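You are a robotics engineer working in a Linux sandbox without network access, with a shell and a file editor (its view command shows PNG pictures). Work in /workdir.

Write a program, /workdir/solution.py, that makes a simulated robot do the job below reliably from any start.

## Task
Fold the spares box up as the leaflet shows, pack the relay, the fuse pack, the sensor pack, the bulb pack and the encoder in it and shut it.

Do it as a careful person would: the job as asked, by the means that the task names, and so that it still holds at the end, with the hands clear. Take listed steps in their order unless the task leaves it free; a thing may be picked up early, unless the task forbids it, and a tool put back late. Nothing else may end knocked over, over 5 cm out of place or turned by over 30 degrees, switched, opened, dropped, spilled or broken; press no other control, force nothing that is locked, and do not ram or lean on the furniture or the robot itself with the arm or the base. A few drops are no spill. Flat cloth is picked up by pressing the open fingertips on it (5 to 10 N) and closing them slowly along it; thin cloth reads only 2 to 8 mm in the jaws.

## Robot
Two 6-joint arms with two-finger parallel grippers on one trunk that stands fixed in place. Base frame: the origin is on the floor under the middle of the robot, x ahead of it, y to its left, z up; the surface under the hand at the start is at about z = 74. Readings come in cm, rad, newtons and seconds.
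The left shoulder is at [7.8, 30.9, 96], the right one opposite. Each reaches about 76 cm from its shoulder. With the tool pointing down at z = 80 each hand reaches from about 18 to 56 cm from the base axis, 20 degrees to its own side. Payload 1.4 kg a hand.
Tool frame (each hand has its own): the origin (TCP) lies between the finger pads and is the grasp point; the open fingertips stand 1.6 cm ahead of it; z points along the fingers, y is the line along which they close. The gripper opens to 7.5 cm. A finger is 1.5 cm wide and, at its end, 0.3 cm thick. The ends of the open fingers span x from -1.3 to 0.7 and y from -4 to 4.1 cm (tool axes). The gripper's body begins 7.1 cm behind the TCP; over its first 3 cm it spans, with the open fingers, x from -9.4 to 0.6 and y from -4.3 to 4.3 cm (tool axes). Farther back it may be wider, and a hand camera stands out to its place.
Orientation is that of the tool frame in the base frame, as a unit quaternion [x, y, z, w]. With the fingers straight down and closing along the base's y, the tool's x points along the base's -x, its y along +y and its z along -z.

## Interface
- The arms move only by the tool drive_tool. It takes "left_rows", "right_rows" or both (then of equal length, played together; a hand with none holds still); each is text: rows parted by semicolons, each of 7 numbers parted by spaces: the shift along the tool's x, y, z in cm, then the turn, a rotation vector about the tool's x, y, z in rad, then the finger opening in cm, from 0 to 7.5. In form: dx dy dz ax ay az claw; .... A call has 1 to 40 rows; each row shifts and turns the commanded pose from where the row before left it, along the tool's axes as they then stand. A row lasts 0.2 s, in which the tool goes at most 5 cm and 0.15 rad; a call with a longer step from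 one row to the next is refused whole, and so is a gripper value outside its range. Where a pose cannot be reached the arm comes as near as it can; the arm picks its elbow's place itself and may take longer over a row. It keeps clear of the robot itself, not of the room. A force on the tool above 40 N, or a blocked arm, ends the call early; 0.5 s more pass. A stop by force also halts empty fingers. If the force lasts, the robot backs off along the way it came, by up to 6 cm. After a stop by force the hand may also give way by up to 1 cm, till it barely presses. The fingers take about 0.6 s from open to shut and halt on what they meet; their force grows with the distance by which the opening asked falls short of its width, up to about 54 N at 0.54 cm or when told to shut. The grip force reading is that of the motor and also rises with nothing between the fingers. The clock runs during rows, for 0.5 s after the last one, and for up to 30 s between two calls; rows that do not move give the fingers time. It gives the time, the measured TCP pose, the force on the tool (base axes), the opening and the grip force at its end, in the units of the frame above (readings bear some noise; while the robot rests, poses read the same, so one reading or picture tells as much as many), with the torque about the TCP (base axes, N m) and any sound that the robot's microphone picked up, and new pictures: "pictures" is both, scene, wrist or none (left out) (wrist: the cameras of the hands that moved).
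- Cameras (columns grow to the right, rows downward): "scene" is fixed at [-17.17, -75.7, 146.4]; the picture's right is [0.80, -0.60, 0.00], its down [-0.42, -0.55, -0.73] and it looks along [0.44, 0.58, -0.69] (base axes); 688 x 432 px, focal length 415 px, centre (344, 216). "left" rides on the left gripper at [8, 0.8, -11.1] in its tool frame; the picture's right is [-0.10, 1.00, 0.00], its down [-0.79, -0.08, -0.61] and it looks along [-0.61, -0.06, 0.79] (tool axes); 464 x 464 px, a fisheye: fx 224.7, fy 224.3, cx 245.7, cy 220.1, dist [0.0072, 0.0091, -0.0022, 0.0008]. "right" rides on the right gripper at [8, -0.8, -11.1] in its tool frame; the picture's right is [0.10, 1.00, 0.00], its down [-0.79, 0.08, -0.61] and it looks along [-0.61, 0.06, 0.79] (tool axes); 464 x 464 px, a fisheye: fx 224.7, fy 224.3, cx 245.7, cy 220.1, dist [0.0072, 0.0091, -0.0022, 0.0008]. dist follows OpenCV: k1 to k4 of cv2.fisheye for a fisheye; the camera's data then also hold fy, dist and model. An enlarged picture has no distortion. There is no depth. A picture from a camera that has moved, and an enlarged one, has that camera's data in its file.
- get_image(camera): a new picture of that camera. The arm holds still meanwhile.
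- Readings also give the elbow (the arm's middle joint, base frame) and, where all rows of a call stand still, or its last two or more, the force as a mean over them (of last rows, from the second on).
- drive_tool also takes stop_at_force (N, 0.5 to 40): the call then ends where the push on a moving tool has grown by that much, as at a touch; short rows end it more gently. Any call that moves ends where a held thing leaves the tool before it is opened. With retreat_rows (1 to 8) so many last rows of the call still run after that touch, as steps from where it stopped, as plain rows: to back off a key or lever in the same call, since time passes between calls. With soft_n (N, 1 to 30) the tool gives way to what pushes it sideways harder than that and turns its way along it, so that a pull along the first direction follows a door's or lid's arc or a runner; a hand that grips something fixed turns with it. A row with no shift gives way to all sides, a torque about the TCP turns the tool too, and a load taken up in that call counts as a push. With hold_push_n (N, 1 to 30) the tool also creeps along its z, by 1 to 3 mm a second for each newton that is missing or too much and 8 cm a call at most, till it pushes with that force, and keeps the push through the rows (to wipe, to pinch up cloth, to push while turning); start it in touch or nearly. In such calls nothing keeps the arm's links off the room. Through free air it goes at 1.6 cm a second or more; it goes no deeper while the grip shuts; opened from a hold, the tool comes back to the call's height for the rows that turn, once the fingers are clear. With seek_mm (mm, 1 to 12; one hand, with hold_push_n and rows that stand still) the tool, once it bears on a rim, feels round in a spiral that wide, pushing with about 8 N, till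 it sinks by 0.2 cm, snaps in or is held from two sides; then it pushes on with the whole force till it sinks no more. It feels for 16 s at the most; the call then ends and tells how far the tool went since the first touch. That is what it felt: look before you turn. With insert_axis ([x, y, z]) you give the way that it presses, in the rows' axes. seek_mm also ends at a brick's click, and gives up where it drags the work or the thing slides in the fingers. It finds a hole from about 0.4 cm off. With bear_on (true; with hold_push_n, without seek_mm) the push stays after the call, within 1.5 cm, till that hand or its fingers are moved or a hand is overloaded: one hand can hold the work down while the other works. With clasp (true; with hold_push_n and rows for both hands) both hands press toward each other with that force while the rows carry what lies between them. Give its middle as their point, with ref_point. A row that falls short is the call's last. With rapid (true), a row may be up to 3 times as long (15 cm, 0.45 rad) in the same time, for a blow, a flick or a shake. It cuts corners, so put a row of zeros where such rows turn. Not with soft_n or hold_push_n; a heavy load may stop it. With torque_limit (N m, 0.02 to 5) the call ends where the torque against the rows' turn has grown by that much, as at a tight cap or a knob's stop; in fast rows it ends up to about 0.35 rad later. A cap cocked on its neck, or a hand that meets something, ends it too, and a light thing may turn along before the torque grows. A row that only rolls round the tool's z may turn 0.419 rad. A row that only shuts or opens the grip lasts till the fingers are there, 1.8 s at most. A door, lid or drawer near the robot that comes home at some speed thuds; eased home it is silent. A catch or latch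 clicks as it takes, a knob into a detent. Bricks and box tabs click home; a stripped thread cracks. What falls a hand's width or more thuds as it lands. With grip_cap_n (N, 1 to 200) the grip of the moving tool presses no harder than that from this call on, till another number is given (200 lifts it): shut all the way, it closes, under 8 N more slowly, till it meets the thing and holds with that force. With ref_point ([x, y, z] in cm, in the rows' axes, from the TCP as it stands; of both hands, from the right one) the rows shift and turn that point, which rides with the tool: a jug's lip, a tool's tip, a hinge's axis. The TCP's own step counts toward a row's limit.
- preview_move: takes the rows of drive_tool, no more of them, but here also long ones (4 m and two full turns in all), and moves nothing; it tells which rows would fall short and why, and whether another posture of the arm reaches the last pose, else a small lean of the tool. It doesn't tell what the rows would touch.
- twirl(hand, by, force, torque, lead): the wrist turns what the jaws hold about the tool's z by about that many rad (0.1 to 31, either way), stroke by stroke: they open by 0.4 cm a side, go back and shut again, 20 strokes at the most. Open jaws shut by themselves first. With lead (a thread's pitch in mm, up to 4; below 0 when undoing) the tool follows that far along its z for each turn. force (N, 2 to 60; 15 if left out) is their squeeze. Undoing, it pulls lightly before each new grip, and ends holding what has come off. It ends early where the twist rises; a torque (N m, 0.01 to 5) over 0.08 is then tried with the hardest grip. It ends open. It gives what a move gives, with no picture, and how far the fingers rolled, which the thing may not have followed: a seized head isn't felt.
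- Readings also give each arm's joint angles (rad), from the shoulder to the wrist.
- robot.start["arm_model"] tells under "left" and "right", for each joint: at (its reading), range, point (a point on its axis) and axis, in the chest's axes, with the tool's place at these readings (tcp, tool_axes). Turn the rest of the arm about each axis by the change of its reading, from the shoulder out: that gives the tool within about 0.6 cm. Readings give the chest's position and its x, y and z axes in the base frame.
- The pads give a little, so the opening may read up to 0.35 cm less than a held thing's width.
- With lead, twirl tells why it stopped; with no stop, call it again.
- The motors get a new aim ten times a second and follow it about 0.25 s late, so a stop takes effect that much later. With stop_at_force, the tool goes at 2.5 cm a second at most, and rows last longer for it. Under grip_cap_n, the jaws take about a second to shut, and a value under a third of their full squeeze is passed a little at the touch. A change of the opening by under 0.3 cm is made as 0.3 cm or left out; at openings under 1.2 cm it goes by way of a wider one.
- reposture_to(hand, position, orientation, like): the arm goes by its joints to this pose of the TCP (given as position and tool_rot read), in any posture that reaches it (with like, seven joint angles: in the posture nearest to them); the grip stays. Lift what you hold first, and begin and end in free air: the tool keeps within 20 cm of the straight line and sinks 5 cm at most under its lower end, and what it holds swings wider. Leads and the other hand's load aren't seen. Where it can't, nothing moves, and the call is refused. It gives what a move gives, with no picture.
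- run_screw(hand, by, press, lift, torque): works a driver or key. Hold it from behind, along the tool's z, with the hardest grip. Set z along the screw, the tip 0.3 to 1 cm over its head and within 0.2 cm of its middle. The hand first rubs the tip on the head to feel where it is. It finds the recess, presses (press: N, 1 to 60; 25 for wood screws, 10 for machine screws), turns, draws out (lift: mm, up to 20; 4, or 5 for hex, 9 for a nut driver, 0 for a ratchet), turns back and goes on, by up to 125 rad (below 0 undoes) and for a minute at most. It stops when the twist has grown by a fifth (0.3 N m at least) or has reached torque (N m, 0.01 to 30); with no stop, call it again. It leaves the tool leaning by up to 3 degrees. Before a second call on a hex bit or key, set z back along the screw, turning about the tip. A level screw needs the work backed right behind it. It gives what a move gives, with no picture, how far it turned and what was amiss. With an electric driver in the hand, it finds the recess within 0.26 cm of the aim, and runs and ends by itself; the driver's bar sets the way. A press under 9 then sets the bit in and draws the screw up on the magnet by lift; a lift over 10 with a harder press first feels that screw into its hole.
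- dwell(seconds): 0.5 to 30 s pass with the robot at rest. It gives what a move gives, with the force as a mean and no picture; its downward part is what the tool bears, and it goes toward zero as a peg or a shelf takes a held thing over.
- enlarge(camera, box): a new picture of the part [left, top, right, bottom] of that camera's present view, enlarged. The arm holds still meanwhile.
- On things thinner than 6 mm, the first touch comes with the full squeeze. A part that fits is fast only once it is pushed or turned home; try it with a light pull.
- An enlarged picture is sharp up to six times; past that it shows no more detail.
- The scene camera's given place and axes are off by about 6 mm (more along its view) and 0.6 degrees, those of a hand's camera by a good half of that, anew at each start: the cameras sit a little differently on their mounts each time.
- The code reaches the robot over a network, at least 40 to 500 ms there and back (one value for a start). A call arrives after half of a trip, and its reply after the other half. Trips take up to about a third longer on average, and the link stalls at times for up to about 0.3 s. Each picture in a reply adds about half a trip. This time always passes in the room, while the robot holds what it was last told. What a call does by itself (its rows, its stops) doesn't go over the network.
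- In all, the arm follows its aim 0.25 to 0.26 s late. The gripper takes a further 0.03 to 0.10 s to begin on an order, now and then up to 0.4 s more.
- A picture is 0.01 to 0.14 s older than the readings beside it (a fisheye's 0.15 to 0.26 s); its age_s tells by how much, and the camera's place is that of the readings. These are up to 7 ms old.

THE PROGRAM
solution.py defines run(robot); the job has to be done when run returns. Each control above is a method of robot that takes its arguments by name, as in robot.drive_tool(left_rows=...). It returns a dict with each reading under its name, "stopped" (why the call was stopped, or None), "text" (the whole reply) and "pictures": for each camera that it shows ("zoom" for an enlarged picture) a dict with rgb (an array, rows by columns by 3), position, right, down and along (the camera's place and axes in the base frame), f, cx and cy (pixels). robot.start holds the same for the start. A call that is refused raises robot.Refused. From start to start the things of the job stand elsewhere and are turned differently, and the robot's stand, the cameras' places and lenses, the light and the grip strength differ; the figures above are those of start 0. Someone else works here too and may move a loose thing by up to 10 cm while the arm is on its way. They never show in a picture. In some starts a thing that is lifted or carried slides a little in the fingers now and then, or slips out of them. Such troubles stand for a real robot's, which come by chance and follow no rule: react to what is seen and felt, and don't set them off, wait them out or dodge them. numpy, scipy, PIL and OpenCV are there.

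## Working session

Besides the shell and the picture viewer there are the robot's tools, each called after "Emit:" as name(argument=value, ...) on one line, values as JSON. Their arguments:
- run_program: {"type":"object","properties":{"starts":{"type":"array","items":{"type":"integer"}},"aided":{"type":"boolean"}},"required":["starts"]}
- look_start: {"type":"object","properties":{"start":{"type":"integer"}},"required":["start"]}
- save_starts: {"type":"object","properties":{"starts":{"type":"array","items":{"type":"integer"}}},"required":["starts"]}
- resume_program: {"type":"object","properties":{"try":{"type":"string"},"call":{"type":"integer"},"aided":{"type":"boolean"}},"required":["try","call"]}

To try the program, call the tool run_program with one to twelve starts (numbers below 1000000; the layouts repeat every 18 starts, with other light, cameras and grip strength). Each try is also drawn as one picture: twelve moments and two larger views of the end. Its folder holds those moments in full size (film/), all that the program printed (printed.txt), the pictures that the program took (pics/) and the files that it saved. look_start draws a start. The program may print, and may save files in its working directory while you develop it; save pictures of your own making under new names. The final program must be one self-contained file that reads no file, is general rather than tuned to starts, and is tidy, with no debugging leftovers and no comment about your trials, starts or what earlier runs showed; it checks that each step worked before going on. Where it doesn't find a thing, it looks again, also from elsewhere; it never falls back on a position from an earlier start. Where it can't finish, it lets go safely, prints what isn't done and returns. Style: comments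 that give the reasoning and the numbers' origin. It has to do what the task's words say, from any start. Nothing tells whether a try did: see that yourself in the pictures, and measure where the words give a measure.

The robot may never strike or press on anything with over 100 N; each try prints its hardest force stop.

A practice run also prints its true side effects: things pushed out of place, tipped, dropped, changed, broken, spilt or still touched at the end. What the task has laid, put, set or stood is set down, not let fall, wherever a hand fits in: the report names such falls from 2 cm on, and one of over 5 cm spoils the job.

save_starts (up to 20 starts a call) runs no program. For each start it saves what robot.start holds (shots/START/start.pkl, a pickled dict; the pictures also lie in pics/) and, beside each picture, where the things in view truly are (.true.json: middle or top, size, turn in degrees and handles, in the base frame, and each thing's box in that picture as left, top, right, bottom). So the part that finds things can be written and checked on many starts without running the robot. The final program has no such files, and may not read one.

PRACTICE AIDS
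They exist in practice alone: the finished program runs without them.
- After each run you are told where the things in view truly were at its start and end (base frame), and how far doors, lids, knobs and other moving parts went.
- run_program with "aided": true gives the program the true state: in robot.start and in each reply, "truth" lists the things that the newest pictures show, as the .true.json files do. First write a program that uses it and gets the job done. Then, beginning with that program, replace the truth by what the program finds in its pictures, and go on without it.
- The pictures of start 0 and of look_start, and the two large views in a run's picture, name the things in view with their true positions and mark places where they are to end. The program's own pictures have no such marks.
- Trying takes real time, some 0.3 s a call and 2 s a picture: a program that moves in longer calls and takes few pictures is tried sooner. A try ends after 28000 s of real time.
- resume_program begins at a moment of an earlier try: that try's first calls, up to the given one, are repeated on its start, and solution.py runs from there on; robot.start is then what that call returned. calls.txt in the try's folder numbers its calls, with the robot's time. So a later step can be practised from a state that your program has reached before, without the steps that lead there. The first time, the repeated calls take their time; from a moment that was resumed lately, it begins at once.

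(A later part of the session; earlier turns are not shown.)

```bash
cd /workdir && cat src/f_hands.py src/e_room.py
```

```text
# ---------------------------------------------------------------------------------------------------- moving
# Where an idle hand waits (joint angles): folded up high on its own side, pointing down and away from the work.
PARKED = {"left": np.array([.5, -.2, 1.7, 1.2, 0, 0]), "right": np.array([-.9, -.2, 1.7, 1.2, 0, 0])}
NOTHING = np.zeros((0, 3))


class Hands:
    """Drives the arms, by aims for their joints, and keeps them off the room, the box, the items and each other."""

    def __init__(self, robot):
        self.robot, self.now = robot, dict(robot.start)
        self.arm = {h: Arm(robot.start, h) for h in HANDS}
        self.aim = {h: self.joints(h) for h in HANDS}
        self.claw = {h: OPEN for h in HANDS}
        self.bias = {h: np.zeros(6) for h in HANDS}      # how far the joints rest short of their aims
        self.adrift = set(HANDS)                         # hands whose aim is known only roughly, as after a stop
        self.room = self.box = self.carrier = None       # `carrier` is the hand that has an item, if one has
        self.loose, self.clicks = [], 0                  # the items that lie about, and the clicks heard

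    def call(self, name, **arguments):
        try:
            self.now.update(getattr(self.robot, name)(**arguments))
        except self.robot.Refused as refusal:
            raise Failed("the robot refused a move (%s)" % refusal) from None
        self.clicks += self.now["text"].count("click")

    def joints(self, h):
        return self.arm[h].joints(self.now[h + "_joint angles"])

    def pose(self, h):
        return self.arm[h].true_pose(self.joints(h))

    def opening(self, h):
        return self.now[h + "_opening"]

    def litter(self, but=None):
        return np.vstack([NOTHING] + [item.cloud() for item in self.loose if item is not but])

    def play(self, h, postures, claws=None, lead=0, step=4.0, still=0, repairs=2, pictures="none", **options):
        """Goes through the postures, with the aim `lead` beyond each, by at most `step` cm a row, and stays for `still`
        rows more. Returns why the robot stopped short, if it did."""
        arm, aims = self.arm[h], np.reshape(postures + lead, (-1, 6))
        claws = np.broadcast_to(np.clip(self.claw[h] if claws is None else claws, 0, OPEN), len(aims))
        path = [np.r_[self.aim[h], self.claw[h]]]
        for goal in np.c_[np.clip(aims, arm.low + .02, arm.high - .02), claws]:
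            T = arm.read_pose(np.linspace(path[-1], goal, 11)[:, :6])
            D = inv(T[:-1]) @ T[1:]
            count = 10 * max(norm(D[:, :3, 3]).max() / step, norm(rotvec(D[:, :3, :3])).max() / min(.14, step * .06))
            path += list(np.linspace(path[-1], goal, int(count) + 2)[1:])
        path = np.array(path + path[-1:] * still)
        for first in range(0, len(path) - 1, 40):
            part = path[first:first + 41]
            T = arm.read_pose(part[:, :6])
            D = inv(T[:-1]) @ T[1:]
            rows = ";".join(" ".join("%.6f" % v for v in row) for row in np.c_[D[:, :3, 3], rotvec(D[:, :3, :3]), part[1:, 6]])
            self.call("drive_tool", **{h + "_rows": rows}, **options, pictures=pictures if first + 41 >= len(path) else "none")
            self.aim[h], self.claw[h], why = part[-1, :6], part[-1, 6], self.now["stopped"]
            if why:
                row = re.search(r"row (\d+)", why)
                rest = path[first + min(int(row[1]) if row else 40, len(part) - 1):]
                self.stopped(h, rest[0, 6], repairs)
                # The robot also stops whenever card that pressed on the pads comes free, as it does in folding.
                if "held thing" in why and self.carrier != h and repairs:
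                    return self.play(h, rest[:, :6], rest[:, 6], step=step, repairs=repairs - 1, pictures=pictures, **options)
                return why
            if "out of reach" in self.now["text"]:
                self.aim[h] = self.joints(h) + np.broadcast_to(lead, aims.shape)[-1]
                self.adrift.add(h)
                return "out of reach"
        return None

    def stopped(self, h, claw, repairs):
        """After a stop the robot aims both hands where they stand, so one that holds the box down needs its push anew."""
        other, aim = OTHER[h], self.aim[OTHER[h]]
        self.aim, self.claw[h], self.adrift = {k: self.joints(k) for k in HANDS}, claw, set(HANDS)
        if repairs and norm(aim - self.aim[other]) > .1:
            self.play(other, aim, step=1.2, repairs=0)

    def follow(self, h, poses, claws=None, push=None, **options):
        """Goes through true tool poses. `push` is (force, point of the tool) for the hand to bear on something."""
        q = self.arm[h].solve(np.asarray(poses))
        return self.play(h, q, claws, self.bias[h] + (self.arm[h].give(q, *push) if push else 0), **options)

    def settle(self, h, T, claw=None, within=.25, **options):
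        """Goes straight to T in free air, and aims off by what sag and friction leave, till the fingertips are there."""
        here = self.pose(h)
        stopped = self.follow(h, blend(here, T, np.linspace(0, 1, int(norm(T[:3, 3] - here[:3, 3]) / 2.5) + 2)[1:]), claw, **options)
        for _ in range(2):
            if stopped or norm(apply(self.pose(h), TIP) - apply(T, TIP)) < within:
                break
            self.bias[h] = np.clip(self.bias[h] + self.arm[h].solve(T) - self.joints(h), -.06, .06)
            stopped = self.follow(h, T)
        if stopped:
            raise Failed("the %s hand did not get to the work (%s)" % (h, stopped))

    def resync(self, h):
        """Rows are steps from the robot's own aim, so in free air that aim is set anew wherever it may differ from ours."""
        if h in self.adrift:
            aim = self.joints(h)
            try:
                self.call("reposture_to", hand=h, position=self.now[h + "_position"], orientation=self.now[h + "_tool_rot"],
                          like=self.now[h + "_joint angles"])
            except Failed:                 # refused right beside the robot's own body; the rough aim will do to get away
                return
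            self.aim[h] = aim
            self.adrift.discard(h)

    def wait(self, seconds):
        self.call("dwell", seconds=seconds)

    def clearance(self, h, q, opening, cloud, other=None, tips=True):
        """The least gap (cm) between the arm at each posture and the table, the room, `cloud` and the other arm at the
        posture `other`. Without `tips`, the fingers' ends may touch the table."""
        c, r = self.arm[h].balls(q, opening)
        counts = np.where(tips | (np.arange(len(r)) >= TIPS), 0, np.inf)
        gap = np.minimum(self.room.gap(c), c[..., 2] - TABLE + counts)
        if len(cloud):
            gap = np.minimum(gap, cKDTree(cloud).query(c, distance_upper_bound=15)[0])
        if other is not None:
            c2, r2 = self.arm[OTHER[h]].balls(other, self.claw[OTHER[h]])
            gap = np.minimum(gap, (cdist(c.reshape(-1, 3), c2) - r2).min(-1).reshape(gap.shape) - 1)
        return (gap - r).min(-1)

    def route(self, h, goal, claw):
        """A way through the joints' space, straight if that is free, else by way of two postures; and whether it will do."""
        arm, start, cloud = self.arm[h], self.joints(h), np.vstack([self.box.cloud(), self.litter()])
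        gap = lambda q: self.clearance(h, q, max(claw, self.opening(h)), cloud, self.joints(OTHER[h]))
        ends, tips = gap(np.array([start, goal])), apply(arm.read_pose(np.array([start, goal])), TIP)
        length = lambda a, b: norm((a - b) * [2, 2, 1.5, 1, 1, .5])

        def short(a, b):
            # Near its ends a way can't be freer than they are; from there it should gain room quickly, up to 3 cm,
            # or 5 cm for an item, which stands out of the fingers.
            q = np.linspace(a, b, 24)
            wanted = (ends + .2 * norm(apply(arm.read_pose(q), TIP)[..., None, :] - tips)).min(-1)
            return np.maximum(np.minimum(wanted, 5 if self.carrier == h else 3) - gap(q) - .3, 0).max(0)

        if ends[1] < -.5 or not short(start, goal):
            return [goal], ends[1] >= -.5
        # The postures to choose from: those straight over the two ends, and some drawn by lot round them and between.
        over = arm.solve(np.array([raised(arm.true_pose(q), up) for q in (start, goal) for up in (0, 4, 9, 15)]))
        seeds = np.vstack([over, np.linspace(over[2], over[6], 5), [np.r_[q[0], PARKED[h][1:5], q[5]] for q in (start, goal)]])
        via = np.vstack([seeds, *(seeds + np.random.default_rng(0).normal(size=(10, *seeds.shape)) * [.2, .2, .3, .3, .2, .3])])
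        via = np.clip(via, np.r_[arm.low[:2], .5, arm.low[3:]] + .08, arm.high - .08)
        first, last = short(start + 0 * via, via), short(via, goal + 0 * via)
        total = (length(start, via) + 6 * first)[:, None] + length(via[:, None], via) + (length(via, goal) + 6 * last)
        for ranks in np.split(np.argsort(total, axis=None)[:2000], [40, 300]):
            i, j = np.unravel_index(ranks, total.shape)
            between = short(via[i], via[j])
            k = (total[i, j] + 6 * between).argmin()
            worst = max(first[i[k]], between[k], last[j[k]])
            if between[k] < .5:
                break
        if worst >= 1.7: print("    route", h, "worst %.1f" % worst, ends, start, goal, self.joints(OTHER[h]))  # dbg
        return [via[i[k]], via[j[k]], goal], worst < 1.7

    def travel(self, h, goal, claw=None, alone=False, **options):
        """Takes the hand through free air to these joint angles. Unless `alone`, the other hand may be sent away."""
        claw = self.claw[h] if claw is None else claw
        if claw < self.claw[h] - 3:        # fingers that are to be shut need less room on the way, too
            self.play(h, self.aim[h], claw)
        for _ in range(2):
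            self.resync(h)
            way, free = self.route(h, goal, claw)
            if not free and not alone:
                self.park(OTHER[h], alone=True)
                way, free = self.route(h, goal, claw)
            if not free:
                raise Failed("there is no free way for the %s hand" % h)
            if self.play(h, np.array(way), claw, self.bias[h], step=4.8, **options) not in (None, "out of reach"):
                raise Failed("the %s hand was stopped on its way" % h)
            if norm(self.joints(h) - goal) < .15:
                return
            self.adrift.add(h)
        raise Failed("the %s hand did not get to its place" % h)

    def park(self, h, alone=False):
        if norm(self.joints(h) - PARKED[h]) > .2:
            self.travel(h, PARKED[h], alone=alone)

    def withdraw(self):
        """From wherever a step broke off, each hand stops pushing, sets down what it carries, lets go and draws back."""
        for h in HANDS:
            if self.carrier == h and self.opening(h) > 1:
                T = self.pose(h)
                self.follow(h, raised(T, TABLE + .6 - apply(T, TIP)[2]), step=1, stop_at_force=10)
            if self.carrier == h or self.clearance(h, self.joints(h), self.opening(h), np.vstack([self.box.cloud(), self.litter()])) < 1.5:
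                self.play(h, self.joints(h), lead=self.bias[h], step=2)
                self.play(h, self.aim[h], self.opening(h) + 2.5, still=2)
                back = self.pose(h) @ pose(p=-3 * Z)
                q = self.arm[h].solve(np.array([raised(back, up) for up in (0, 4, 8)]))
                self.play(h, np.vstack([self.joints(h), q[self.arm[h].room(q) > -5]]), lead=self.bias[h], step=2)
        self.carrier = None

    def retire(self):
        """Leaves both hands empty and, as far as they can get there, parked."""
        for move in (self.withdraw, lambda: self.park("left"), lambda: self.park("right")) if self.room else ():
            try:
                move()
            except Failed as failure:
                print("The hands may not be clear: %s." % failure)

    def picture(self, camera):
        """A hand's picture is up to 0.26 s older than the readings, so it is taken after a row of rest."""
        if camera in HANDS:
            self.play(camera, self.aim[camera], pictures="wrist")
        if camera not in HANDS or self.now["stopped"]:
            self.call("get_image", camera=camera)
        picture = self.now["pictures"][camera]
        balls = [self.arm[h].balls(self.joints(h), self.opening(h)) for h in HANDS]
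        return View(picture, self.arm[camera].camera(self.joints(camera)) if camera in HANDS else camera_pose(picture),
                    np.vstack([c for c, _ in balls]), np.concatenate([r + (.5 if h == camera else 2) for h, (_, r) in zip(HANDS, balls)]))

    def viewpoints(self, h, points, near, far, count=4000):
        """Postures at which the hand's camera is `near` to `far` cm from these points, and how well it sees each:
        1 above the fingertips, 0.4 lower down, where the fingers hide half of the picture, 0 outside it."""
        arm, random = self.arm[h], np.random.default_rng(0)
        along = unit(np.c_[random.uniform(-1.3, 1.3, (count, 2)), -np.ones(count)])
        R = frame(along, random.normal(size=(count, 3)))
        eye = points.mean(0) - along * random.uniform(near, far, (count, 1))
        q = arm.solve(pose(R @ turn(X, -random.uniform(8, 30, count)), eye) @ inv(arm.mount))
        q = q[arm.room(q) > 10]
        q = q[self.clearance(h, q, OPEN, self.box.cloud(), PARKED[OTHER[h]]) > 5] if len(q) else q
        d = unit(apply(inv(arm.camera(q))[:, None], points))
        return q, ((abs(d[..., :2]).max(-1) < sin(50)) & (d[..., 2] > .4) & (d[..., 1] < .35)) * np.where(d[..., 1] < -.17, 1, .4)

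    def vantage(self, points, eye, used=()):
        """Takes a camera to where it sees the points from near `eye`, but not from where it has been `used` already.
        Returns its hand."""
        choices = []
        for h in HANDS:
            q, shown = self.viewpoints(h, points, 20, 38)
            eyes = self.arm[h].camera(q)[:, :3, 3]
            cost = norm(eyes - eye) / 5 + 10 * (1 - shown.mean(1)) + .5 * norm(q - self.joints(h)) + sum(5 * (norm(eyes - e) < 9) for e in used)
            choices += [(cost.min(), h, q[cost.argmin()])] if len(q) else []
        if not choices:
            return None
        _, h, q = min(choices, key=lambda choice: choice[0])
        self.park(OTHER[h])
        self.travel(h, q, OPEN)
        return h


# ---------------------------------------------------------------------------------------------------- the items
# Length, width and height, measured on pictures. The encoder is round.
SIZES = {"relay": (3.6, 2.8, 2.2), "fuse pack": (5.5, 3, 1.8), "sensor pack": (6.6, 3, 2.2), "bulb pack": (4.8, 3.4, 2),
         "encoder": (3.8, 3.8, 2.4)}


class Item:
    """A thing to pack; T is the pose of the middle of its foot."""

    def __init__(self, name, T=None):
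        self.name, self.T, self.size = name, T, np.array(SIZES[name])
        self.bother = 1.2              # what a plan pays for having to carry this item out of its way
        grid = np.array(list(itertools.product(np.linspace(-1, 1, 7), np.linspace(-1, 1, 5), (0, 1, 2))))
        if name == "encoder":
            grid[:, :2] /= np.maximum(norm(grid[:, :2]), 1)[:, None]
        self.points = grid * self.size / 2

    def cloud(self):
        return apply(self.T, self.points)


def likeness(view, name, box):
    """Where the picture has this item's own colour, and how much each pixel speaks for the item (1) or for the table
    or card round it (-1). The packs have white labels; the encoder is dark grey, with glare and white print."""
    warm, green = view.warm, view.green
    # Light from the card dulls the blue of a pack in the box, but there it can't be taken for the table's blue.
    hollow = apply(box.base, list(itertools.product(np.linspace(-9, 9, 5), np.linspace(-7.4, 7.4, 5), (0, 2.4))))
    boxed = filled(warm.shape, [cv2.convexHull(view.pixel(hollow).astype(np.float32))]) > 0
    colours = {"relay": (warm > .2) & (green > -.09), "fuse pack": (warm > .1) & (green < -.07),
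               "sensor pack": warm < np.where(boxed, -.07, -.26), "bulb pack": green > .06}
    coloured = np.any(list(colours.values()), 0)
    # Shadows leave some half of the light round them. Where two colours meet, a thin band may look like table or card.
    level = view.light / (cv2.medianBlur(np.clip(view.light, 1, 255).astype(np.uint8), 61))
    ground = sum(cv2.morphologyEx(np.uint8(mask & ~coloured & (level > .48)), cv2.MORPH_OPEN, np.ones((4, 4)))
                 for mask in (warm < -.08, warm > .045)) > 0
    own = colours.get(name, ~ground & ~coloured) & ~view.blind
    return own, (np.where(ground, -1, own | ~coloured & (name != "relay")) * ~view.blind).astype(np.float32)


def spot(view, name, box, wanted):
    """The places, among those that `wanted` allows, where the picture shows the item, with how well: up to 2 if the
    item's outline is full of it and has only table or card round it."""
    own, fits = likeness(view, name, box)
    item, cell, half = Item(name), .12, 70
    count, _, stats, middles = cv2.connectedComponentsWithStats(cv2.morphologyEx(own.astype(np.uint8), cv2.MORPH_CLOSE, np.ones((5, 5))))
    patch = np.stack([*np.meshgrid(*[cell * np.arange(-half, half + 1)] * 2), np.zeros((2 * half + 1,) * 2)], -1)
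    found = []
    for k in range(1, count):
        ray = view.ray(middles[k])
        seed = view.at_height(ray, TABLE + item.size[2] / 2) - item.size[2] / 2 * Z
        scale = view.focal[0] / norm(seed - view.T[:3, 3])
        share = stats[k, cv2.CC_STAT_AREA] / scale ** 2 / item.size[:2].prod()
        if ray[2] > -.35 or scale < 3 or not (.4 if name in ("relay", "encoder") else .06) < share < 2.2 or not wanted(seed):
            continue
        # The picture and the item's outline are both cast on the table, where a shift is all that is left to find.
        middle = view.at_height(ray, TABLE)
        px, best = view.pixel(middle + patch), (-np.inf,)
        seen = sample(fits, px)
        for yaws in ([0],) if name == "encoder" else (np.arange(0, 180, 12), np.arange(-8, 9, 2)):
            for yaw in yaws + (best[1] if len(best) > 1 else 0) * np.ones(1):
                cast = view.at_height(unit(apply(pose(turn(Z, yaw), seed), item.points) - view.T[:3, 3]), TABLE)
                shape = filled((101, 101), [cv2.convexHull(((cast - middle)[:, :2] / cell + 50).astype(np.float32))])
                ring = cv2.dilate(shape, np.ones((11, 11))) - shape
                score = cv2.matchTemplate(seen, shape / shape.sum() - ring / ring.sum(), cv2.TM_CCORR)
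                _, top, _, (x, y) = cv2.minMaxLoc(score)
                if top > best[0]:
                    best = (top, yaw, x, y, shape)
        quality, yaw, x, y, shape = best
        tint = (sample(own.astype(np.float32), px)[y:y + 101, x:x + 101] * shape).sum() / shape.sum()
        if quality > 1 and tint > (.45 if name in ("relay", "encoder") else .08):
            found.append((quality, scale, pose(turn(Z, yaw), seed + cell * np.array([x + 50 - half, y + 50 - half, 0]))))
    return found


def find_item(views, name, box, wanted, least):
    """The place that most pictures agree on, as the nearest of them shows it; None if none fits better than `least`."""
    found = [f for view in views for f in spot(view, name, box, wanted) if f[0] > least]
    if not found:
        return None
    places = np.array([T[:3, 3] for _, _, T in found])
    near = cdist(places, places) < 2.5
    group = near[(near @ [quality + .1 - least for quality, _, _ in found]).argmax()]
    return max(itertools.compress(found, group), key=lambda f: f[1] * (f[0] - 1))[2]


# ---------------------------------------------------------------------------------------------------- the room
def to_platform(points):
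    """Distance to the plate that carries the arms (up to x = 15.5, z from 78 to 88.5), less the 1 cm that the robot
    itself keeps from it."""
    return np.hypot(np.maximum(points[..., 0] - 15.5, 0), np.maximum(abs(points[..., 2] - 83.25) - 5.25, 0)) - 1


class Room:
    """What stands on the table and has to stay. Only a cell that has shown the table's blue, or lay under the blank or
    an item, counts as free."""

    def __init__(self, views, blank, items=()):
        blue, white, seen = (np.zeros(GRID.shape[:2]) for _ in range(3))
        for v in views:
            px = v.pixel(GRID)
            # Far off, a pixel covers more than a cell, and small errors of the camera's angle count for much.
            valid = (sample(np.float32(~v.blind), px) > .9) & (norm(GRID - v.T[:3, 3]) < (65 if v.lens else 200))
            # The table's warmth is -0.15, or down to -0.09 in glare. Dark metal mirrors it, and gets to -0.10.
            warm, light = sample(v.warm, px), sample(v.light, px)
            blue += valid * (warm < np.interp(light, [30, 70, 85, 105], [-.08, -.105, -.11, -.08])) * (warm > -.24) * (abs(sample(v.green, px)) < .04) * (1 if v.lens else .6)
            white += valid * (abs(warm) < .05) * (light > 140)
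            seen += valid
        under = np.max([_inside(k, apply(inv(blank.base), GRID)) for k in range(len(NAMES))], 0) > -.7
        bare = ndimage.binary_opening(blue > np.clip(.3 * seen, np.minimum(1.5, .5 * seen), None), np.ones((3, 3)))
        patch, _ = ndimage.label(bare | under)
        bare &= patch == lookup(patch, blank.base[:3, 3])
        top = filled(bare.shape, [cv2.boxPoints(cv2.minAreaRect(np.argwhere(bare)[:, ::-1]))])
        self.inland = CELL * (ndimage.distance_transform_edt(top) - ndimage.distance_transform_edt(1 - top))
        for item in items:                 # seen aslant, an item hides some 2 cm of table behind it
            under |= cKDTree(item.cloud()).query(GRID, distance_upper_bound=3)[0] < 2.2
        self.things = ndimage.binary_opening((self.inland > 1.5) & ~bare & ~under, np.ones((3, 3)))
        # The leaflets are the only tall things: white from most sides, and far wider than any label.
        tall = ndimage.binary_opening(self.things & (white > .4 * seen), np.ones((7, 7)))
        tall = ndimage.binary_dilation(tall, iterations=16, mask=self.things)
        doubt = self.things | ndimage.binary_opening((blue < 2.5) & ~under, np.ones((3, 3)))
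        self.to_things, self.to_tall, self.to_doubt = (CELL * ndimage.distance_transform_edt(~mask) for mask in (self.things, tall, doubt))

    def gap(self, points):
        """Distance from points to the robot's own platform or the nearest thing on the table. All but the leaflets
        are taken to be 5 cm high, as the memory modules in their tray are. The leaflets lean back by some 19 degrees."""
        height = points[..., 2] - TABLE
        return np.min([to_platform(points), lookup(self.to_tall, points - .25 * height[..., None] * X),
                       np.hypot(lookup(self.to_things, points), np.maximum(height - 5, 0))], 0)
```

```bash
cd /workdir && cat src/i_plan.py src/k_main.py
```

```text
# ---------------------------------------------------------------------------------------------------- planning
Plan = namedtuple("Plan", "way holder place cost")


class Planner:
    """Chooses among the ways to do a step, and among the places that the box or an item could be taken to."""
    FOOTING = 4.5                      # a step may shift the box by some cm, so its weight keeps this far from the table's edge

    def __init__(self, hands):
        self.hands, self.spurned = hands, []             # the keys of the ways that have failed

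    def blame(self, way):
        """What a way pays for failures: 2 for each of its own, and less for those of ways that differ in some choices."""
        return sum(2 * np.prod([1 if a == b else .2 if isinstance(a, str) else .6 for a, b in zip(key, way.key)])
                   for key in self.spurned if key[0] == way.key[0])

    def costs(self, ways, bases, margin=5):
        """[way, place]: low for a plain way with stiff postures, far from the joints' stops and near where the arm is;
        infinite if it comes within `margin` degrees of a stop, meets the room, can't push hard enough or would bear on air."""
        table, chunk = np.full((len(ways), len(bases)), np.inf), 1 + 20000 // max(len(bases), 1)
        for h, arm in self.hands.arm.items():
            own = [k for k, way in enumerate(ways) if way.hand == h]
            for some in (np.array(own[k:k + chunk]) for k in range(0, len(own), chunk)):
                poses, stands, force, least = (np.array([getattr(ways[k], name) for k in some]) for name in ("poses", "stands", "force", "least"))
                cost = np.array([ways[k].cost + self.blame(ways[k]) for k in some])
                w, b = np.nonzero((lookup(self.hands.room.inland, apply(bases[:, None], stands[:, None])) > 1).all(-1))
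                for key in (1, -2):                      # two key poses rule out most pairs
                    fits = arm.room(arm.solve(bases[b] @ poses[w, key])) > margin
                    w, b = w[fits], b[fits]
                    fits = (self.hands.room.gap(apply((bases[b] @ poses[w, key])[:, None], PALM[:, :3])) > PALM[:, 3]).all(1)
                    w, b = w[fits], b[fits]
                q = arm.solve(bases[b, None] @ poses[w])
                room, soft = arm.room(q).min(1), arm.softness(q[:, 1:]).max(1)
                total = cost[w] + 10 / np.maximum(room, 4) + (soft * force[w] / 10) ** 2 + .2 * norm(q[:, 0] - self.hands.joints(h))
                table[some[w], b] = np.where((room > margin) & (soft * least[w] < arm.LEAD), total, np.inf)
        return table

    def ranked(self, ways, base, margin=5):
        """The ways that are possible at this place, cheapest first."""
        costs = self.costs(ways, base[None], margin)[:, 0]
        return [ways[k] for k in np.argsort(costs) if costs[k] < np.inf]

    def postures(self, way, base):
        """The way's postures and openings, and its aims too: the robot keeps those off itself, and a push puts them
        some cm aside."""
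        arm = self.hands.arm[way.hand]
        q = arm.solve(base @ way.poses)
        return np.vstack([q, q + arm.give(q, -way.force * Z, TIP)]), np.tile(way.openings, 2)

    def gap(self, way, base, litter=NOTHING, box=None):
        """The least room that a way leaves to the room, the litter, the box (at `base` unless given) and the joints' stops."""
        arm, (q, openings) = self.hands.arm[way.hand], self.postures(way, base)
        cloud = np.vstack([(box or Box(base, self.hands.box.angles)).cloud(way.ignores), litter])
        centres, radii = arm.balls(q, openings)
        return min((to_platform(centres) - radii).min() - 1, (np.minimum(q - arm.low, arm.high - q).min() - .02) * 20,
                   self.hands.clearance(way.hand, q[:len(q) // 2], way.openings, cloud[cloud[:, 2] > TABLE + .6], tips=False).min())

    def mate(self, way, holders, costs, base, litter, spare):
        """The number of the cheapest holder that keeps 1.5 cm from the working arm, and off the panels that it moves.
        Holders that don't fit at this place at all get an infinite cost."""
        arm, fit = self.hands.arm[OTHER[way.hand]], [k for k in np.argsort(costs) if costs[k] < np.inf and holders[k].hand != way.hand]
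        centres, radii = self.hands.arm[way.hand].balls(*(part[:way.shared] for part in self.postures(way, base)))
        centres, radii = centres.reshape(-1, 3), np.tile(radii + 1.2 + spare, len(centres))
        gap = lambda c, r, centres, radii: (cdist(c.reshape(-1, 3), centres) - radii).min(1).reshape(c.shape[:-1]) - r
        still = list(itertools.compress(NAMES, ~CARRIES[NAMES.index(way.name)]))
        swept = np.vstack([Box(base, self.hands.box.angles).bent(angles).cloud(still) for angles in way.sweeps] + [np.zeros(3)])
        for first in range(0, min(len(fit), 600), 100):
            some = np.array(fit[first:first + 100])
            c, r = arm.balls(arm.solve(base @ np.array([holders[k].poses[-1] for k in some])), 0)
            free = gap(c, r, centres, radii).min(1) > 0
            for k in some[free][gap(c[free], r, swept, 0).min(1, initial=np.inf) > 0][:12]:
                if self.gap(holders[k], base, litter) < spare:
                    costs[k] = np.inf
                    continue
                balls = arm.balls(*self.postures(holders[k], base))
                if gap(*balls, centres, radii).min() > 0 and (not way.shared or gap(*balls, swept, 0).min() > 0):
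                    return k
        return None

    def choose(self, ways, holders, bases, effort=0, litter=NOTHING, allowed=lambda place: True):
        """The best way and place, with a way for the other hand to hold the box if `holders` are given. A place that
        the box is yet to be drawn to has to leave more room, since the box won't get there exactly."""
        margin, spare = (5, .3) if len(bases) == 1 else (8, .7)
        own, second = self.costs(ways, bases, margin) + effort, {}
        rank = own.copy()
        if holders:                        # a sample of the holders tells roughly how well each place can be held
            some = holders[::1 + len(holders) * len(bases) // 200000]
            rough = self.costs(some, bases, margin)
            for h in HANDS:
                rank[[w.hand == h for w in ways]] += rough[[w.hand != h for w in some]].min(0, initial=np.inf)
        budget = 2500
        while budget > 0 and np.isfinite(rank.min(initial=np.inf)):
            w, b = np.unravel_index(rank.argmin(), rank.shape)
            rank[w, b], budget = np.inf, budget - 1
            rank[w] += .05                 # so that one hopeless way, or place, doesn't use up all the tries
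            rank[:, b] += .02
            if self.gap(ways[w], bases[b], litter) < spare:
                continue
            if not allowed(b):
                rank[:, b] = np.inf
                continue
            if not holders:
                return Plan(ways[w], None, b, own[w, b])
            if b not in second:
                second[b] = self.costs(holders, bases[b:b + 1], margin)[:, 0]
            k = self.mate(ways[w], holders, second[b], bases[b], litter, spare)
            if k is not None:
                return Plan(ways[w], holders[k], b, own[w, b] + second[b][k])
            budget -= 20
            rank[w] += .15
        return None

    def grips(self, walls=SIDES, force=0.0, height=2.2, stations=(-3, 0, 3)):
        return combinations(Hold, name=[n for n in walls if self.hands.box[n] > 50], hand=HANDS, station=stations, sign=[1, -1],
                            lean=[-36, -24, -12, 0, 12, 24, 36], force=[force], height=[height])

    def sweep(self, goal):
        """The ground that the box covers on its way to `goal`."""
        box = self.hands.box
        cloud = np.vstack([Box(base, box.angles).cloud() for base in blend(box.base, goal, np.linspace(0, 1, 7))])
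        return cloud[cloud[:, 2] < TABLE + 5.5] * [1, 1, 0] + TABLE * Z

    def footing(self, bases):
        """How far the box's base and its centre of weight are from the table's edge, were it at these places."""
        box = self.hands.box
        return np.min([lookup(self.hands.room.inland, apply(bases, p)) for p in (np.zeros(3), apply(inv(box.base), box.cloud().mean(0)))], 0)

    def places(self):
        """Where the box can be drawn to by a standing wall, beginning with where it is: the places, the effort for
        each, and a function that gives the grip for one of them."""
        room, box = self.hands.room, self.hands.box
        grips = [way for way in self.ranked(self.grips(), box.base) if self.gap(way, box.base) > .3][:60]
        # Only while the box lies about crosswise before the robot can the hands get at all of its parts.
        steps = np.array(list(itertools.product(np.arange(26, 51, 1.5), np.arange(-27.5, 11, 2.5), range(-35, 36, 7))))
        steps -= [*box.base[:2, 3], wrapped(2 * heading(box.base)) / 2]
        moved = lambda d: pose(turn(Z, heading(box.base) + d[:, 2]), box.base[:3, 3] + d * [1, 1, 0])
        rim, cloud = (apply(inv(box.base), p) for p in (apply(box.panels()[RIM_PANEL[::3]], RIM[::3]), box.cloud()))
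        # The box's weight stays well on the table, and on its way it keeps 1.5 cm from all that has to stay.
        steps = steps[self.footing(moved(steps)) > 6]
        least = min(1.5, room.gap(apply(box.base, rim)).min())
        for part in (1, .75, .5, .25):
            steps = steps[room.gap(apply(moved(part * steps)[:, None], rim)).min(1) >= least - (part < 1) * .5]
        cost = np.maximum(self.costs(grips, moved(steps)), self.costs(grips, moved(steps / 2))) + self.costs(grips, box.base[None])
        effort = norm(steps * [1, 1, .3]) / 12 + .2 * cost.min(0, initial=np.inf) + .4 * np.maximum(9 - self.footing(moved(steps)), 0)
        low, way = cKDTree(cloud[cloud[:, 2] < 5.5] * [1, 1, 0]), inv(np.array([moved(part * steps) for part in np.linspace(1, .2, 5)]))
        for item in self.hands.loose:
            effort += item.bother * (low.query(apply(way, item.T[:3, 3]) * [1, 1, 0], distance_upper_bound=9)[0].min(0) < item.size[0] / 2 + 2)
        keep = np.isfinite(effort)
        bases, cost = np.concatenate([box.base[None], moved(steps[keep])]), cost[:, keep]

        def grip(place):
            ends = blend(box.base, bases[place], [.5, 1])
            return next((grips[k] for k in np.argsort(cost[:, place - 1])[:8]
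                         if cost[k, place - 1] < np.inf and min(self.gap(grips[k], base) for base in ends) > .5), None)

        return bases, np.r_[0 if self.footing(box.base) > self.FOOTING else np.inf, effort[keep]], grip

    def spots(self, item, zone=NOTHING):
        """Poses on the table at which an item lies clear of everything, and a cost for each: it is better off far from
        the box and the `zone`, and where several pictures have shown bare table."""
        room, p = self.hands.room, GRID[::5, ::5].reshape(-1, 3)
        p = p[(lookup(room.inland, p) > 4) & (lookup(room.to_things, p) > 5.5) & (lookup(room.to_tall, p) > 7)]
        apart = lambda cloud: cdist(p[:, :2], cloud[:, :2]).min(1, initial=np.inf)
        free = apart(np.vstack([self.hands.box.cloud(), zone]))
        keep = (free > item.size[0] / 2 + 3) & (apart(self.hands.litter(item)) > item.size[0] / 2 + 3.5)
        effort = np.maximum(18 - free, 0) / 4 + 2 * (lookup(room.to_doubt, p) < 4)
        return pose(turn(Z, np.arange(0, 360, 45.0)[:, None]), p[keep]).reshape(-1, 4, 4), np.tile(effort[keep], 8)

    def carries(self, item):
        return combinations(Carry, item, hand=HANDS, lengthwise=[0, 1] if item.size[1] < item.size[0] < 6 else [0],
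                            lean=[-47, -40, -30, -15, 0, 15, 30, 40, 47], spare=[3, 1.6])

    def landing(self, item, way, goals, costs, boxed):
        """The number of the cheapest goal at which this grip can set the item down. In the box the fingers need room
        only to let go; on the table, to take the item again."""
        parting, litter = Carry(item, *way.key[1:-1], spare=1 if boxed else 3), self.hands.litter(item)
        return next((k for k in np.argsort(costs)[:120]
                     if costs[k] < np.inf and self.gap(parting, goals[k], litter, self.hands.box) > (-.1 if boxed else 1)), None)

    def transfer(self, item, goals, effort=0, boxed=False):
        """The best grip that can take the item up and set it down at one of the goals: the way, its turn against the
        item, and the goal. A pack that is gripped up to 18 degrees askew turns square as the fingers close."""
        box, litter, grips = self.hands.box, self.hands.litter(item), self.carries(item)
        yaws = np.arange(0, 360, 15.0) if item.name == "encoder" else np.array([0, 180, 18, -18, 162, 198.0])
        turns = pose(turn(Z, yaws))
        up = self.costs(grips, item.T @ turns, 3) + (item.name != "encoder") * (yaws % 180 > 0)
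        grips, up = list(itertools.compress(grips, np.isfinite(up).any(1))), up[np.isfinite(up).any(1)]
        down = self.costs(grips, goals, 5 if boxed else 10) + effort
        for g in np.argsort(up.min(1, initial=np.inf) + down.min(1, initial=np.inf)):
            s = next((k for k in np.argsort(up[g]) if up[g, k] < np.inf and self.gap(grips[g], item.T @ turns[k], litter, box) > .1), None)
            t = None if s is None else self.landing(item, grips[g], goals, down[g], boxed)
            if t is not None:
                return grips[g], turns[s], goals[t]
        return None

    def by_way(self, item, slots):
        """A transfer to a spot on the table from which another grip can take the item on to one of the slots."""
        grips, (goals, effort) = self.carries(item), self.spots(item)
        grips = [way for way, costs in zip(grips, self.costs(grips, slots, 8)) if self.landing(item, way, slots, costs, True) is not None]
        costs = self.costs(grips, goals, 10) + effort / 3
        best = costs.min(0, initial=np.inf)
        good = [k for k in np.argsort(best)[:600] if self.landing(item, grips[costs[:, k].argmin()], goals[[k]], best[[k]], False) == 0] if grips else []
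        return self.transfer(item, goals[good], best[good])


def run(robot):
    job = Job(robot)
    steps = job.steps()
    try:
        while steps:
            steps[0][1]()
            steps.pop(0)
    except Failed as failure:
        print("Not done: %s; %s." % (", ".join(name for name, _ in steps), failure))
    if not steps and job.hands.clicks < 2:
        print("Not sure: the front wall's tabs were not both heard to click home.")
    job.hands.retire()
```

```bash
cd /workdir && cat tools/t12.py; cat tools/t10.py; cat dev3/hooks.py; cat build.sh; cat tools/ed.py; cat tools/dl.sh
```

```text
from lk import *
from multiprocessing import Pool
def one(f):
    r,n=f.split('/')[-2],f[-7:-4]
    d=pickle.load(open(f,'rb'))
    if not d['ranges']: return None
    d,v=load(r,n);b0=Box(d['base'],d['angles']);res=[]
    for start,free in [(b0,d['ranges'])]+([(b0.bent(d['rival']),{})] if d['rival'] else []):
        x=search(v,start,d['slack'],free)
        touched=abs(x.angles)+np.isin(NAMES,EARS)*x.angles[PARENT]>1
        y,p,bad=refine(v,x,.1,np.where(np.isin(NAMES,",".join(free).split(",")),20,np.where(touched,2,.01)))
        keys=list(d['ranges']);keys=['back,lid'] if 'lid' in keys else keys
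        err=max([abs(y[k]-sum(d['truth'].get(n,0) for n in k.split(','))) for k in keys if all(n in d['fresh'] or n=='back' for n in k.split(','))],default=-1)
        res.append((err,v.agreement(x,True),len(p[0]) if p else 0,bad,decided(v,y,free)))
    return r,n,list(d['ranges']),res
if __name__=='__main__':
    R=[x for x in Pool(2).map(one,sorted(glob.glob('/workdir/runs/049*/look_*.pkl'))) if x]
    pickle.dump(R,open('/tmp/t12.pkl','wb'))
from t9 import *
run='049_start5';job=job_at(run,'s6');ims=[];ims2=[]
for f in ['808_left','810_left','816_right','819_left','825_left','822_right']:
    v=view(job,run,f);p0=np.array([22.8,11.7,74]);own,fits=likeness(v,'encoder',job.box)
    x,y=v.pixel(p0+2*Z).round().astype(int);x=np.clip(x,45,419);y=np.clip(y,45,419)
    rgb=pic('/workdir/runs/%s/pics/%s.png'%(run,f))['rgb'];m=np.dstack([own*255,(fits+1)*127,(fits<0)*255]).astype(np.uint8)
    for L,i in((ims,rgb),(ims2,m)): L.append(cv2.resize(i[y-45:y+45,x-45:x+45],None,fx=2.3,fy=2.3,interpolation=0))
sheet(ims+ims2,6,'/workdir/pics/a.png')


# ======================================================================== development hooks
import pickle, glob, os, time, traceback, builtins
np.set_printoptions(precision=2, suppress=True, linewidth=220)
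_LOG=open('log.txt','w',buffering=1)
def print(*a,**k): builtins.print(*a,**k,file=_LOG)
SHORT={'front wall':'front','wall top':'top','inner wall':'inner','back wall':'back','lid flap':'flap','left lid wing':'left wing','right lid wing':'right wing'}
ABBR=lambda n:n.replace('right ','R').replace('left ','L').replace('front ear','fe').replace('back ear','be')
class Spy:
    """counts the calls, keeps the truth"""
    def __init__(s, robot):
        s.ff=None; s._r=robot; s.start=robot.start; s.Refused=robot.Refused; s.n=0; s.truth={}; s.fresh={}; s.t=0; s.lastpic=-1; s.note(robot.start)
    def note(s, r):
        s.t=r.get('time_s',s.t)
        if r.get('pictures'): s.lastpic=s.n
        if r.get('truth'):
            s.fresh={t['name']:t for t in r['truth']}; s.truth.update(s.fresh)
        for l in r.get('text','').split('\n'):
            if l and not re.match(r'(left_|right_|(left|right) joints allow|stops so far|time_s|chest|picture|truth|stopped)',l): print('   [%d] %s'%(s.n,l[:170]))
        if r.get('stopped'): print('   [%d] STOP %s'%(s.n,r['stopped'][:170]),s.ff,r.get('left_force'),r.get('right_force'))
        s.ff=(r.get('left_force'),r.get('right_force'))
    def __getattr__(s, k):
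        f=getattr(s._r,k)
        def g(**kw):
            r=f(**kw); s.n+=1; s.note(r); return r
        return g
    def angles(s, fresh=True):
        return {SHORT.get(n[11:],n[11:]):t['now'] for n,t in (s.fresh if fresh else s.truth).items() if n.startswith('spares box ') and 'now' in t}
    def base(s):
        t=s.truth.get('spares box'); return t and (*t['centre'],t['yaw'],t['tilt'])
    def item(s, item):
        t=s.truth.get(item.name)
        return 'at %s %.0f true %s'%(item.T[:2,3].round(1),heading(item.T),t and (*t['centre'],t['yaw'],t.get('tilt'),'' if item.name in s.fresh else 'old'))
    def say(s, tag=''):
        print('  T[%d %.0fs] %s'%(s.n,s.t,tag), s.base(), ' '.join('%s=%.0f'%(ABBR(n),a) for n,a in s.angles().items() if abs(a)>.7))
def plain(o):
    if isinstance(o,(Hands,Arm,Room,Box,Job,Item,Planner)): return ('#obj',type(o).__name__,plain({k:v for k,v in o.__dict__.items() if not(k=='robot' or k=='hands' and isinstance(o,Planner))}))
    if isinstance(o,View): return None
    if isinstance(o,Counter): return o
    if isinstance(o,dict): return {k:plain(v) for k,v in o.items() if k not in('pictures','truth')}
    if isinstance(o,list): return [plain(v) for v in o]
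    return o
def save(job, tag):
    H=job.hands;spy=H.robot
    pickle.dump((spy.n,spy.t,tag,H.now['left_joint angles'],H.now['right_joint angles'],spy.truth,plain(job)),open('ck_%d_%s.pkl'%(spy.n,tag),'wb'))
    print('CK',spy.n,tag,'%.0fs'%spy.t)
def build(o):
    if isinstance(o,tuple) and len(o)==3 and isinstance(o[0],str) and o[0]=='#obj':
        x=object.__new__(globals()[o[1]]); x.__dict__.update(build(o[2])); return x
    if isinstance(o,Counter): return o
    if isinstance(o,dict): return {k:build(v) for k,v in o.items()}
    if isinstance(o,list): return [build(v) for v in o]
    return o
def revive(c,spy):
    old=build(c[6]);job=Job(spy)
    job.hands.__dict__.update(old.hands.__dict__);job.planner.spurned=list(old.planner.spurned)
    job.__dict__.update({k:v for k,v in old.__dict__.items() if k not in('hands','planner','tried')})
    return job
def restore(spy):
    st=spy.start; best=None
    for f in sorted(glob.glob('/workdir/runs/*/ck_*_s[0-9].pkl'),reverse=True)[:900]:
        c=pickle.load(open(f,'rb'))
        d=abs(c[1]-st['time_s'])*.01+norm(np.array(c[3])-st['left_joint angles'])+norm(np.array(c[4])-st['right_joint angles'])
        if best is None or d<best[0]: best=(d,f,c)
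    d,f,c=best; print('restored',f,'%.3f'%d)
    job=revive(c,spy);job.hands.now.update(st); spy.n=c[0]; spy.truth={**c[5],**spy.truth}
    return job,int(c[2][1:])
def room_picture(H,name):
    r=H.room;im=np.zeros(GRID.shape,np.uint8);im[r.inland>0]=(160,90,60);im[r.things]=(0,200,0);im[r.to_tall==0]=(255,255,255)
    for P,col in ((H.box.cloud(),(0,200,255)),(H.litter(),(0,0,255))):
        c=np.clip(np.round((P[:,:2]-CORNER)/CELL).astype(int),0,[219,319]);im[c[:,0],c[:,1]]=col
    if name: cv2.imwrite(name,im[::-1,::-1])
    return im[::-1,::-1]
def _tell(s,way,tag):
    H=s.hands;h=way.hand;spy=H.robot;op=H.opening(h)
    M=inv(s.box.base@way.frame)@H.pose(h)
    print('     %s: in'%tag,apply(M,way.finger(op,-1)),'out',apply(M,way.finger(op,1)),'tilt %.1f op %.2f g%.0f'%(atan(M[0,2],-M[2,2]),op,H.now[h+'_gripper_force']),'F',np.round(H.now[h+'_force']).astype(int))
    if way.name=='back' and spy.start.get('truth'):
        H.call('get_image',camera='scene');spy.say()
Job.tell=_tell
_look=Job.look
def look(s,h,ranges={},slack=1.5,rival=None,sure=True):
    before=s.box;spy=s.hands.robot;t0=time.process_time()
    ok=_look(s,h,ranges,slack,rival,sure);H=s.hands;b=s.box;t=spy.angles(False)
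    pickle.dump(dict(pic=dict(H.now['pictures'][h]),T=H.arm[h].camera(H.joints(h)),base=before.base,angles=before.angles,ranges=ranges,slack=slack,rival=rival,truth=t,fresh=spy.angles(),tbase=spy.base(),after=(b.base,b.angles),
        balls=[H.arm[k].balls(H.joints(k),H.opening(k)) for k in HANDS],h=h),open('look_%03d.pkl'%spy.n,'wb'))
    D=inv(before.base)@b.base
    print('  look[%d %.0fs]'%(spy.n,spy.t),h[0],'ok' if ok else 'BAD','d',D[:3,3],'%.1f'%heading(D),'at',b.base[:2,3].round(1),'%.0f'%heading(b.base),'true',spy.base(),' '.join('%s=%.0f/%s'%(ABBR(n),b[n],'%.0f'%t[n]+('' if n in spy.angles() else '?') if n in t else '?') for n in NAMES if abs(b[n])>1 or abs(t.get(n,0))>1),'cpu%.1f'%(time.process_time()-t0))
    return ok
Job.look=look
def begin(robot):
    spy=Spy(robot)
    if robot.start['time_s']>0: return restore(spy)
    return Job(spy),0
def proceed(job,first,last=99):
    for k,(name,step) in list(enumerate(job.steps()))[first:last]:
        print('=====',name);t0=time.process_time()
        step()
        if k==0:
            room_picture(job.hands,'room.png')
            for i in job.hands.loose: print('  ',i.name,job.hands.robot.item(i))
        save(job,'s%d'%(k+1));print('   cpu %.0f'%(time.process_time()-t0))
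def run(robot):
    job,k=begin(robot)
    try:
        proceed(job,k);print('ALL DONE');builtins.print('ALL DONE',job.hands.clicks)
    except Exception as e: print(traceback.format_exc()[-1500:]);builtins.print('FAILED',repr(e))
    try: job.hands.retire()
    except Exception as e: print(traceback.format_exc()[-1500:])
    print('END %.0fs'%job.hands.robot.t)
#!/bin/bash
cd /workdir; cat src/*.py "$@" > solution.py; python3 -c "import ast;ast.parse(open('solution.py').read())"
def sub(f,a,b):
    f='/workdir/src/'+f;s=open(f).read();assert s.count(a)>=1,(f,a[:60]);open(f,'w').write(s.replace(a,b))
def between(f,a,b,new):
    f='/workdir/src/'+f;s=open(f).read();i=s.index(a);j=s.index(b,i);open(f,'w').write(s[:i]+new+s[j:])
#!/bin/bash
for r in "$@"; do echo "#### $r"; grep -h -v -E "^    goal|holder at|seen off|width|put off|\^\^|~~|   cpu |^CK|^Traceback|^relay|^fuse|^sensor|^bulb|^encoder" /tmp/dry/04[78]_start$r/log.txt | sed -E "s/'//g; s/^  File.*line ([0-9]+), in (.*)/    @\2/" | uniq -c | cut -c6-170; done
```

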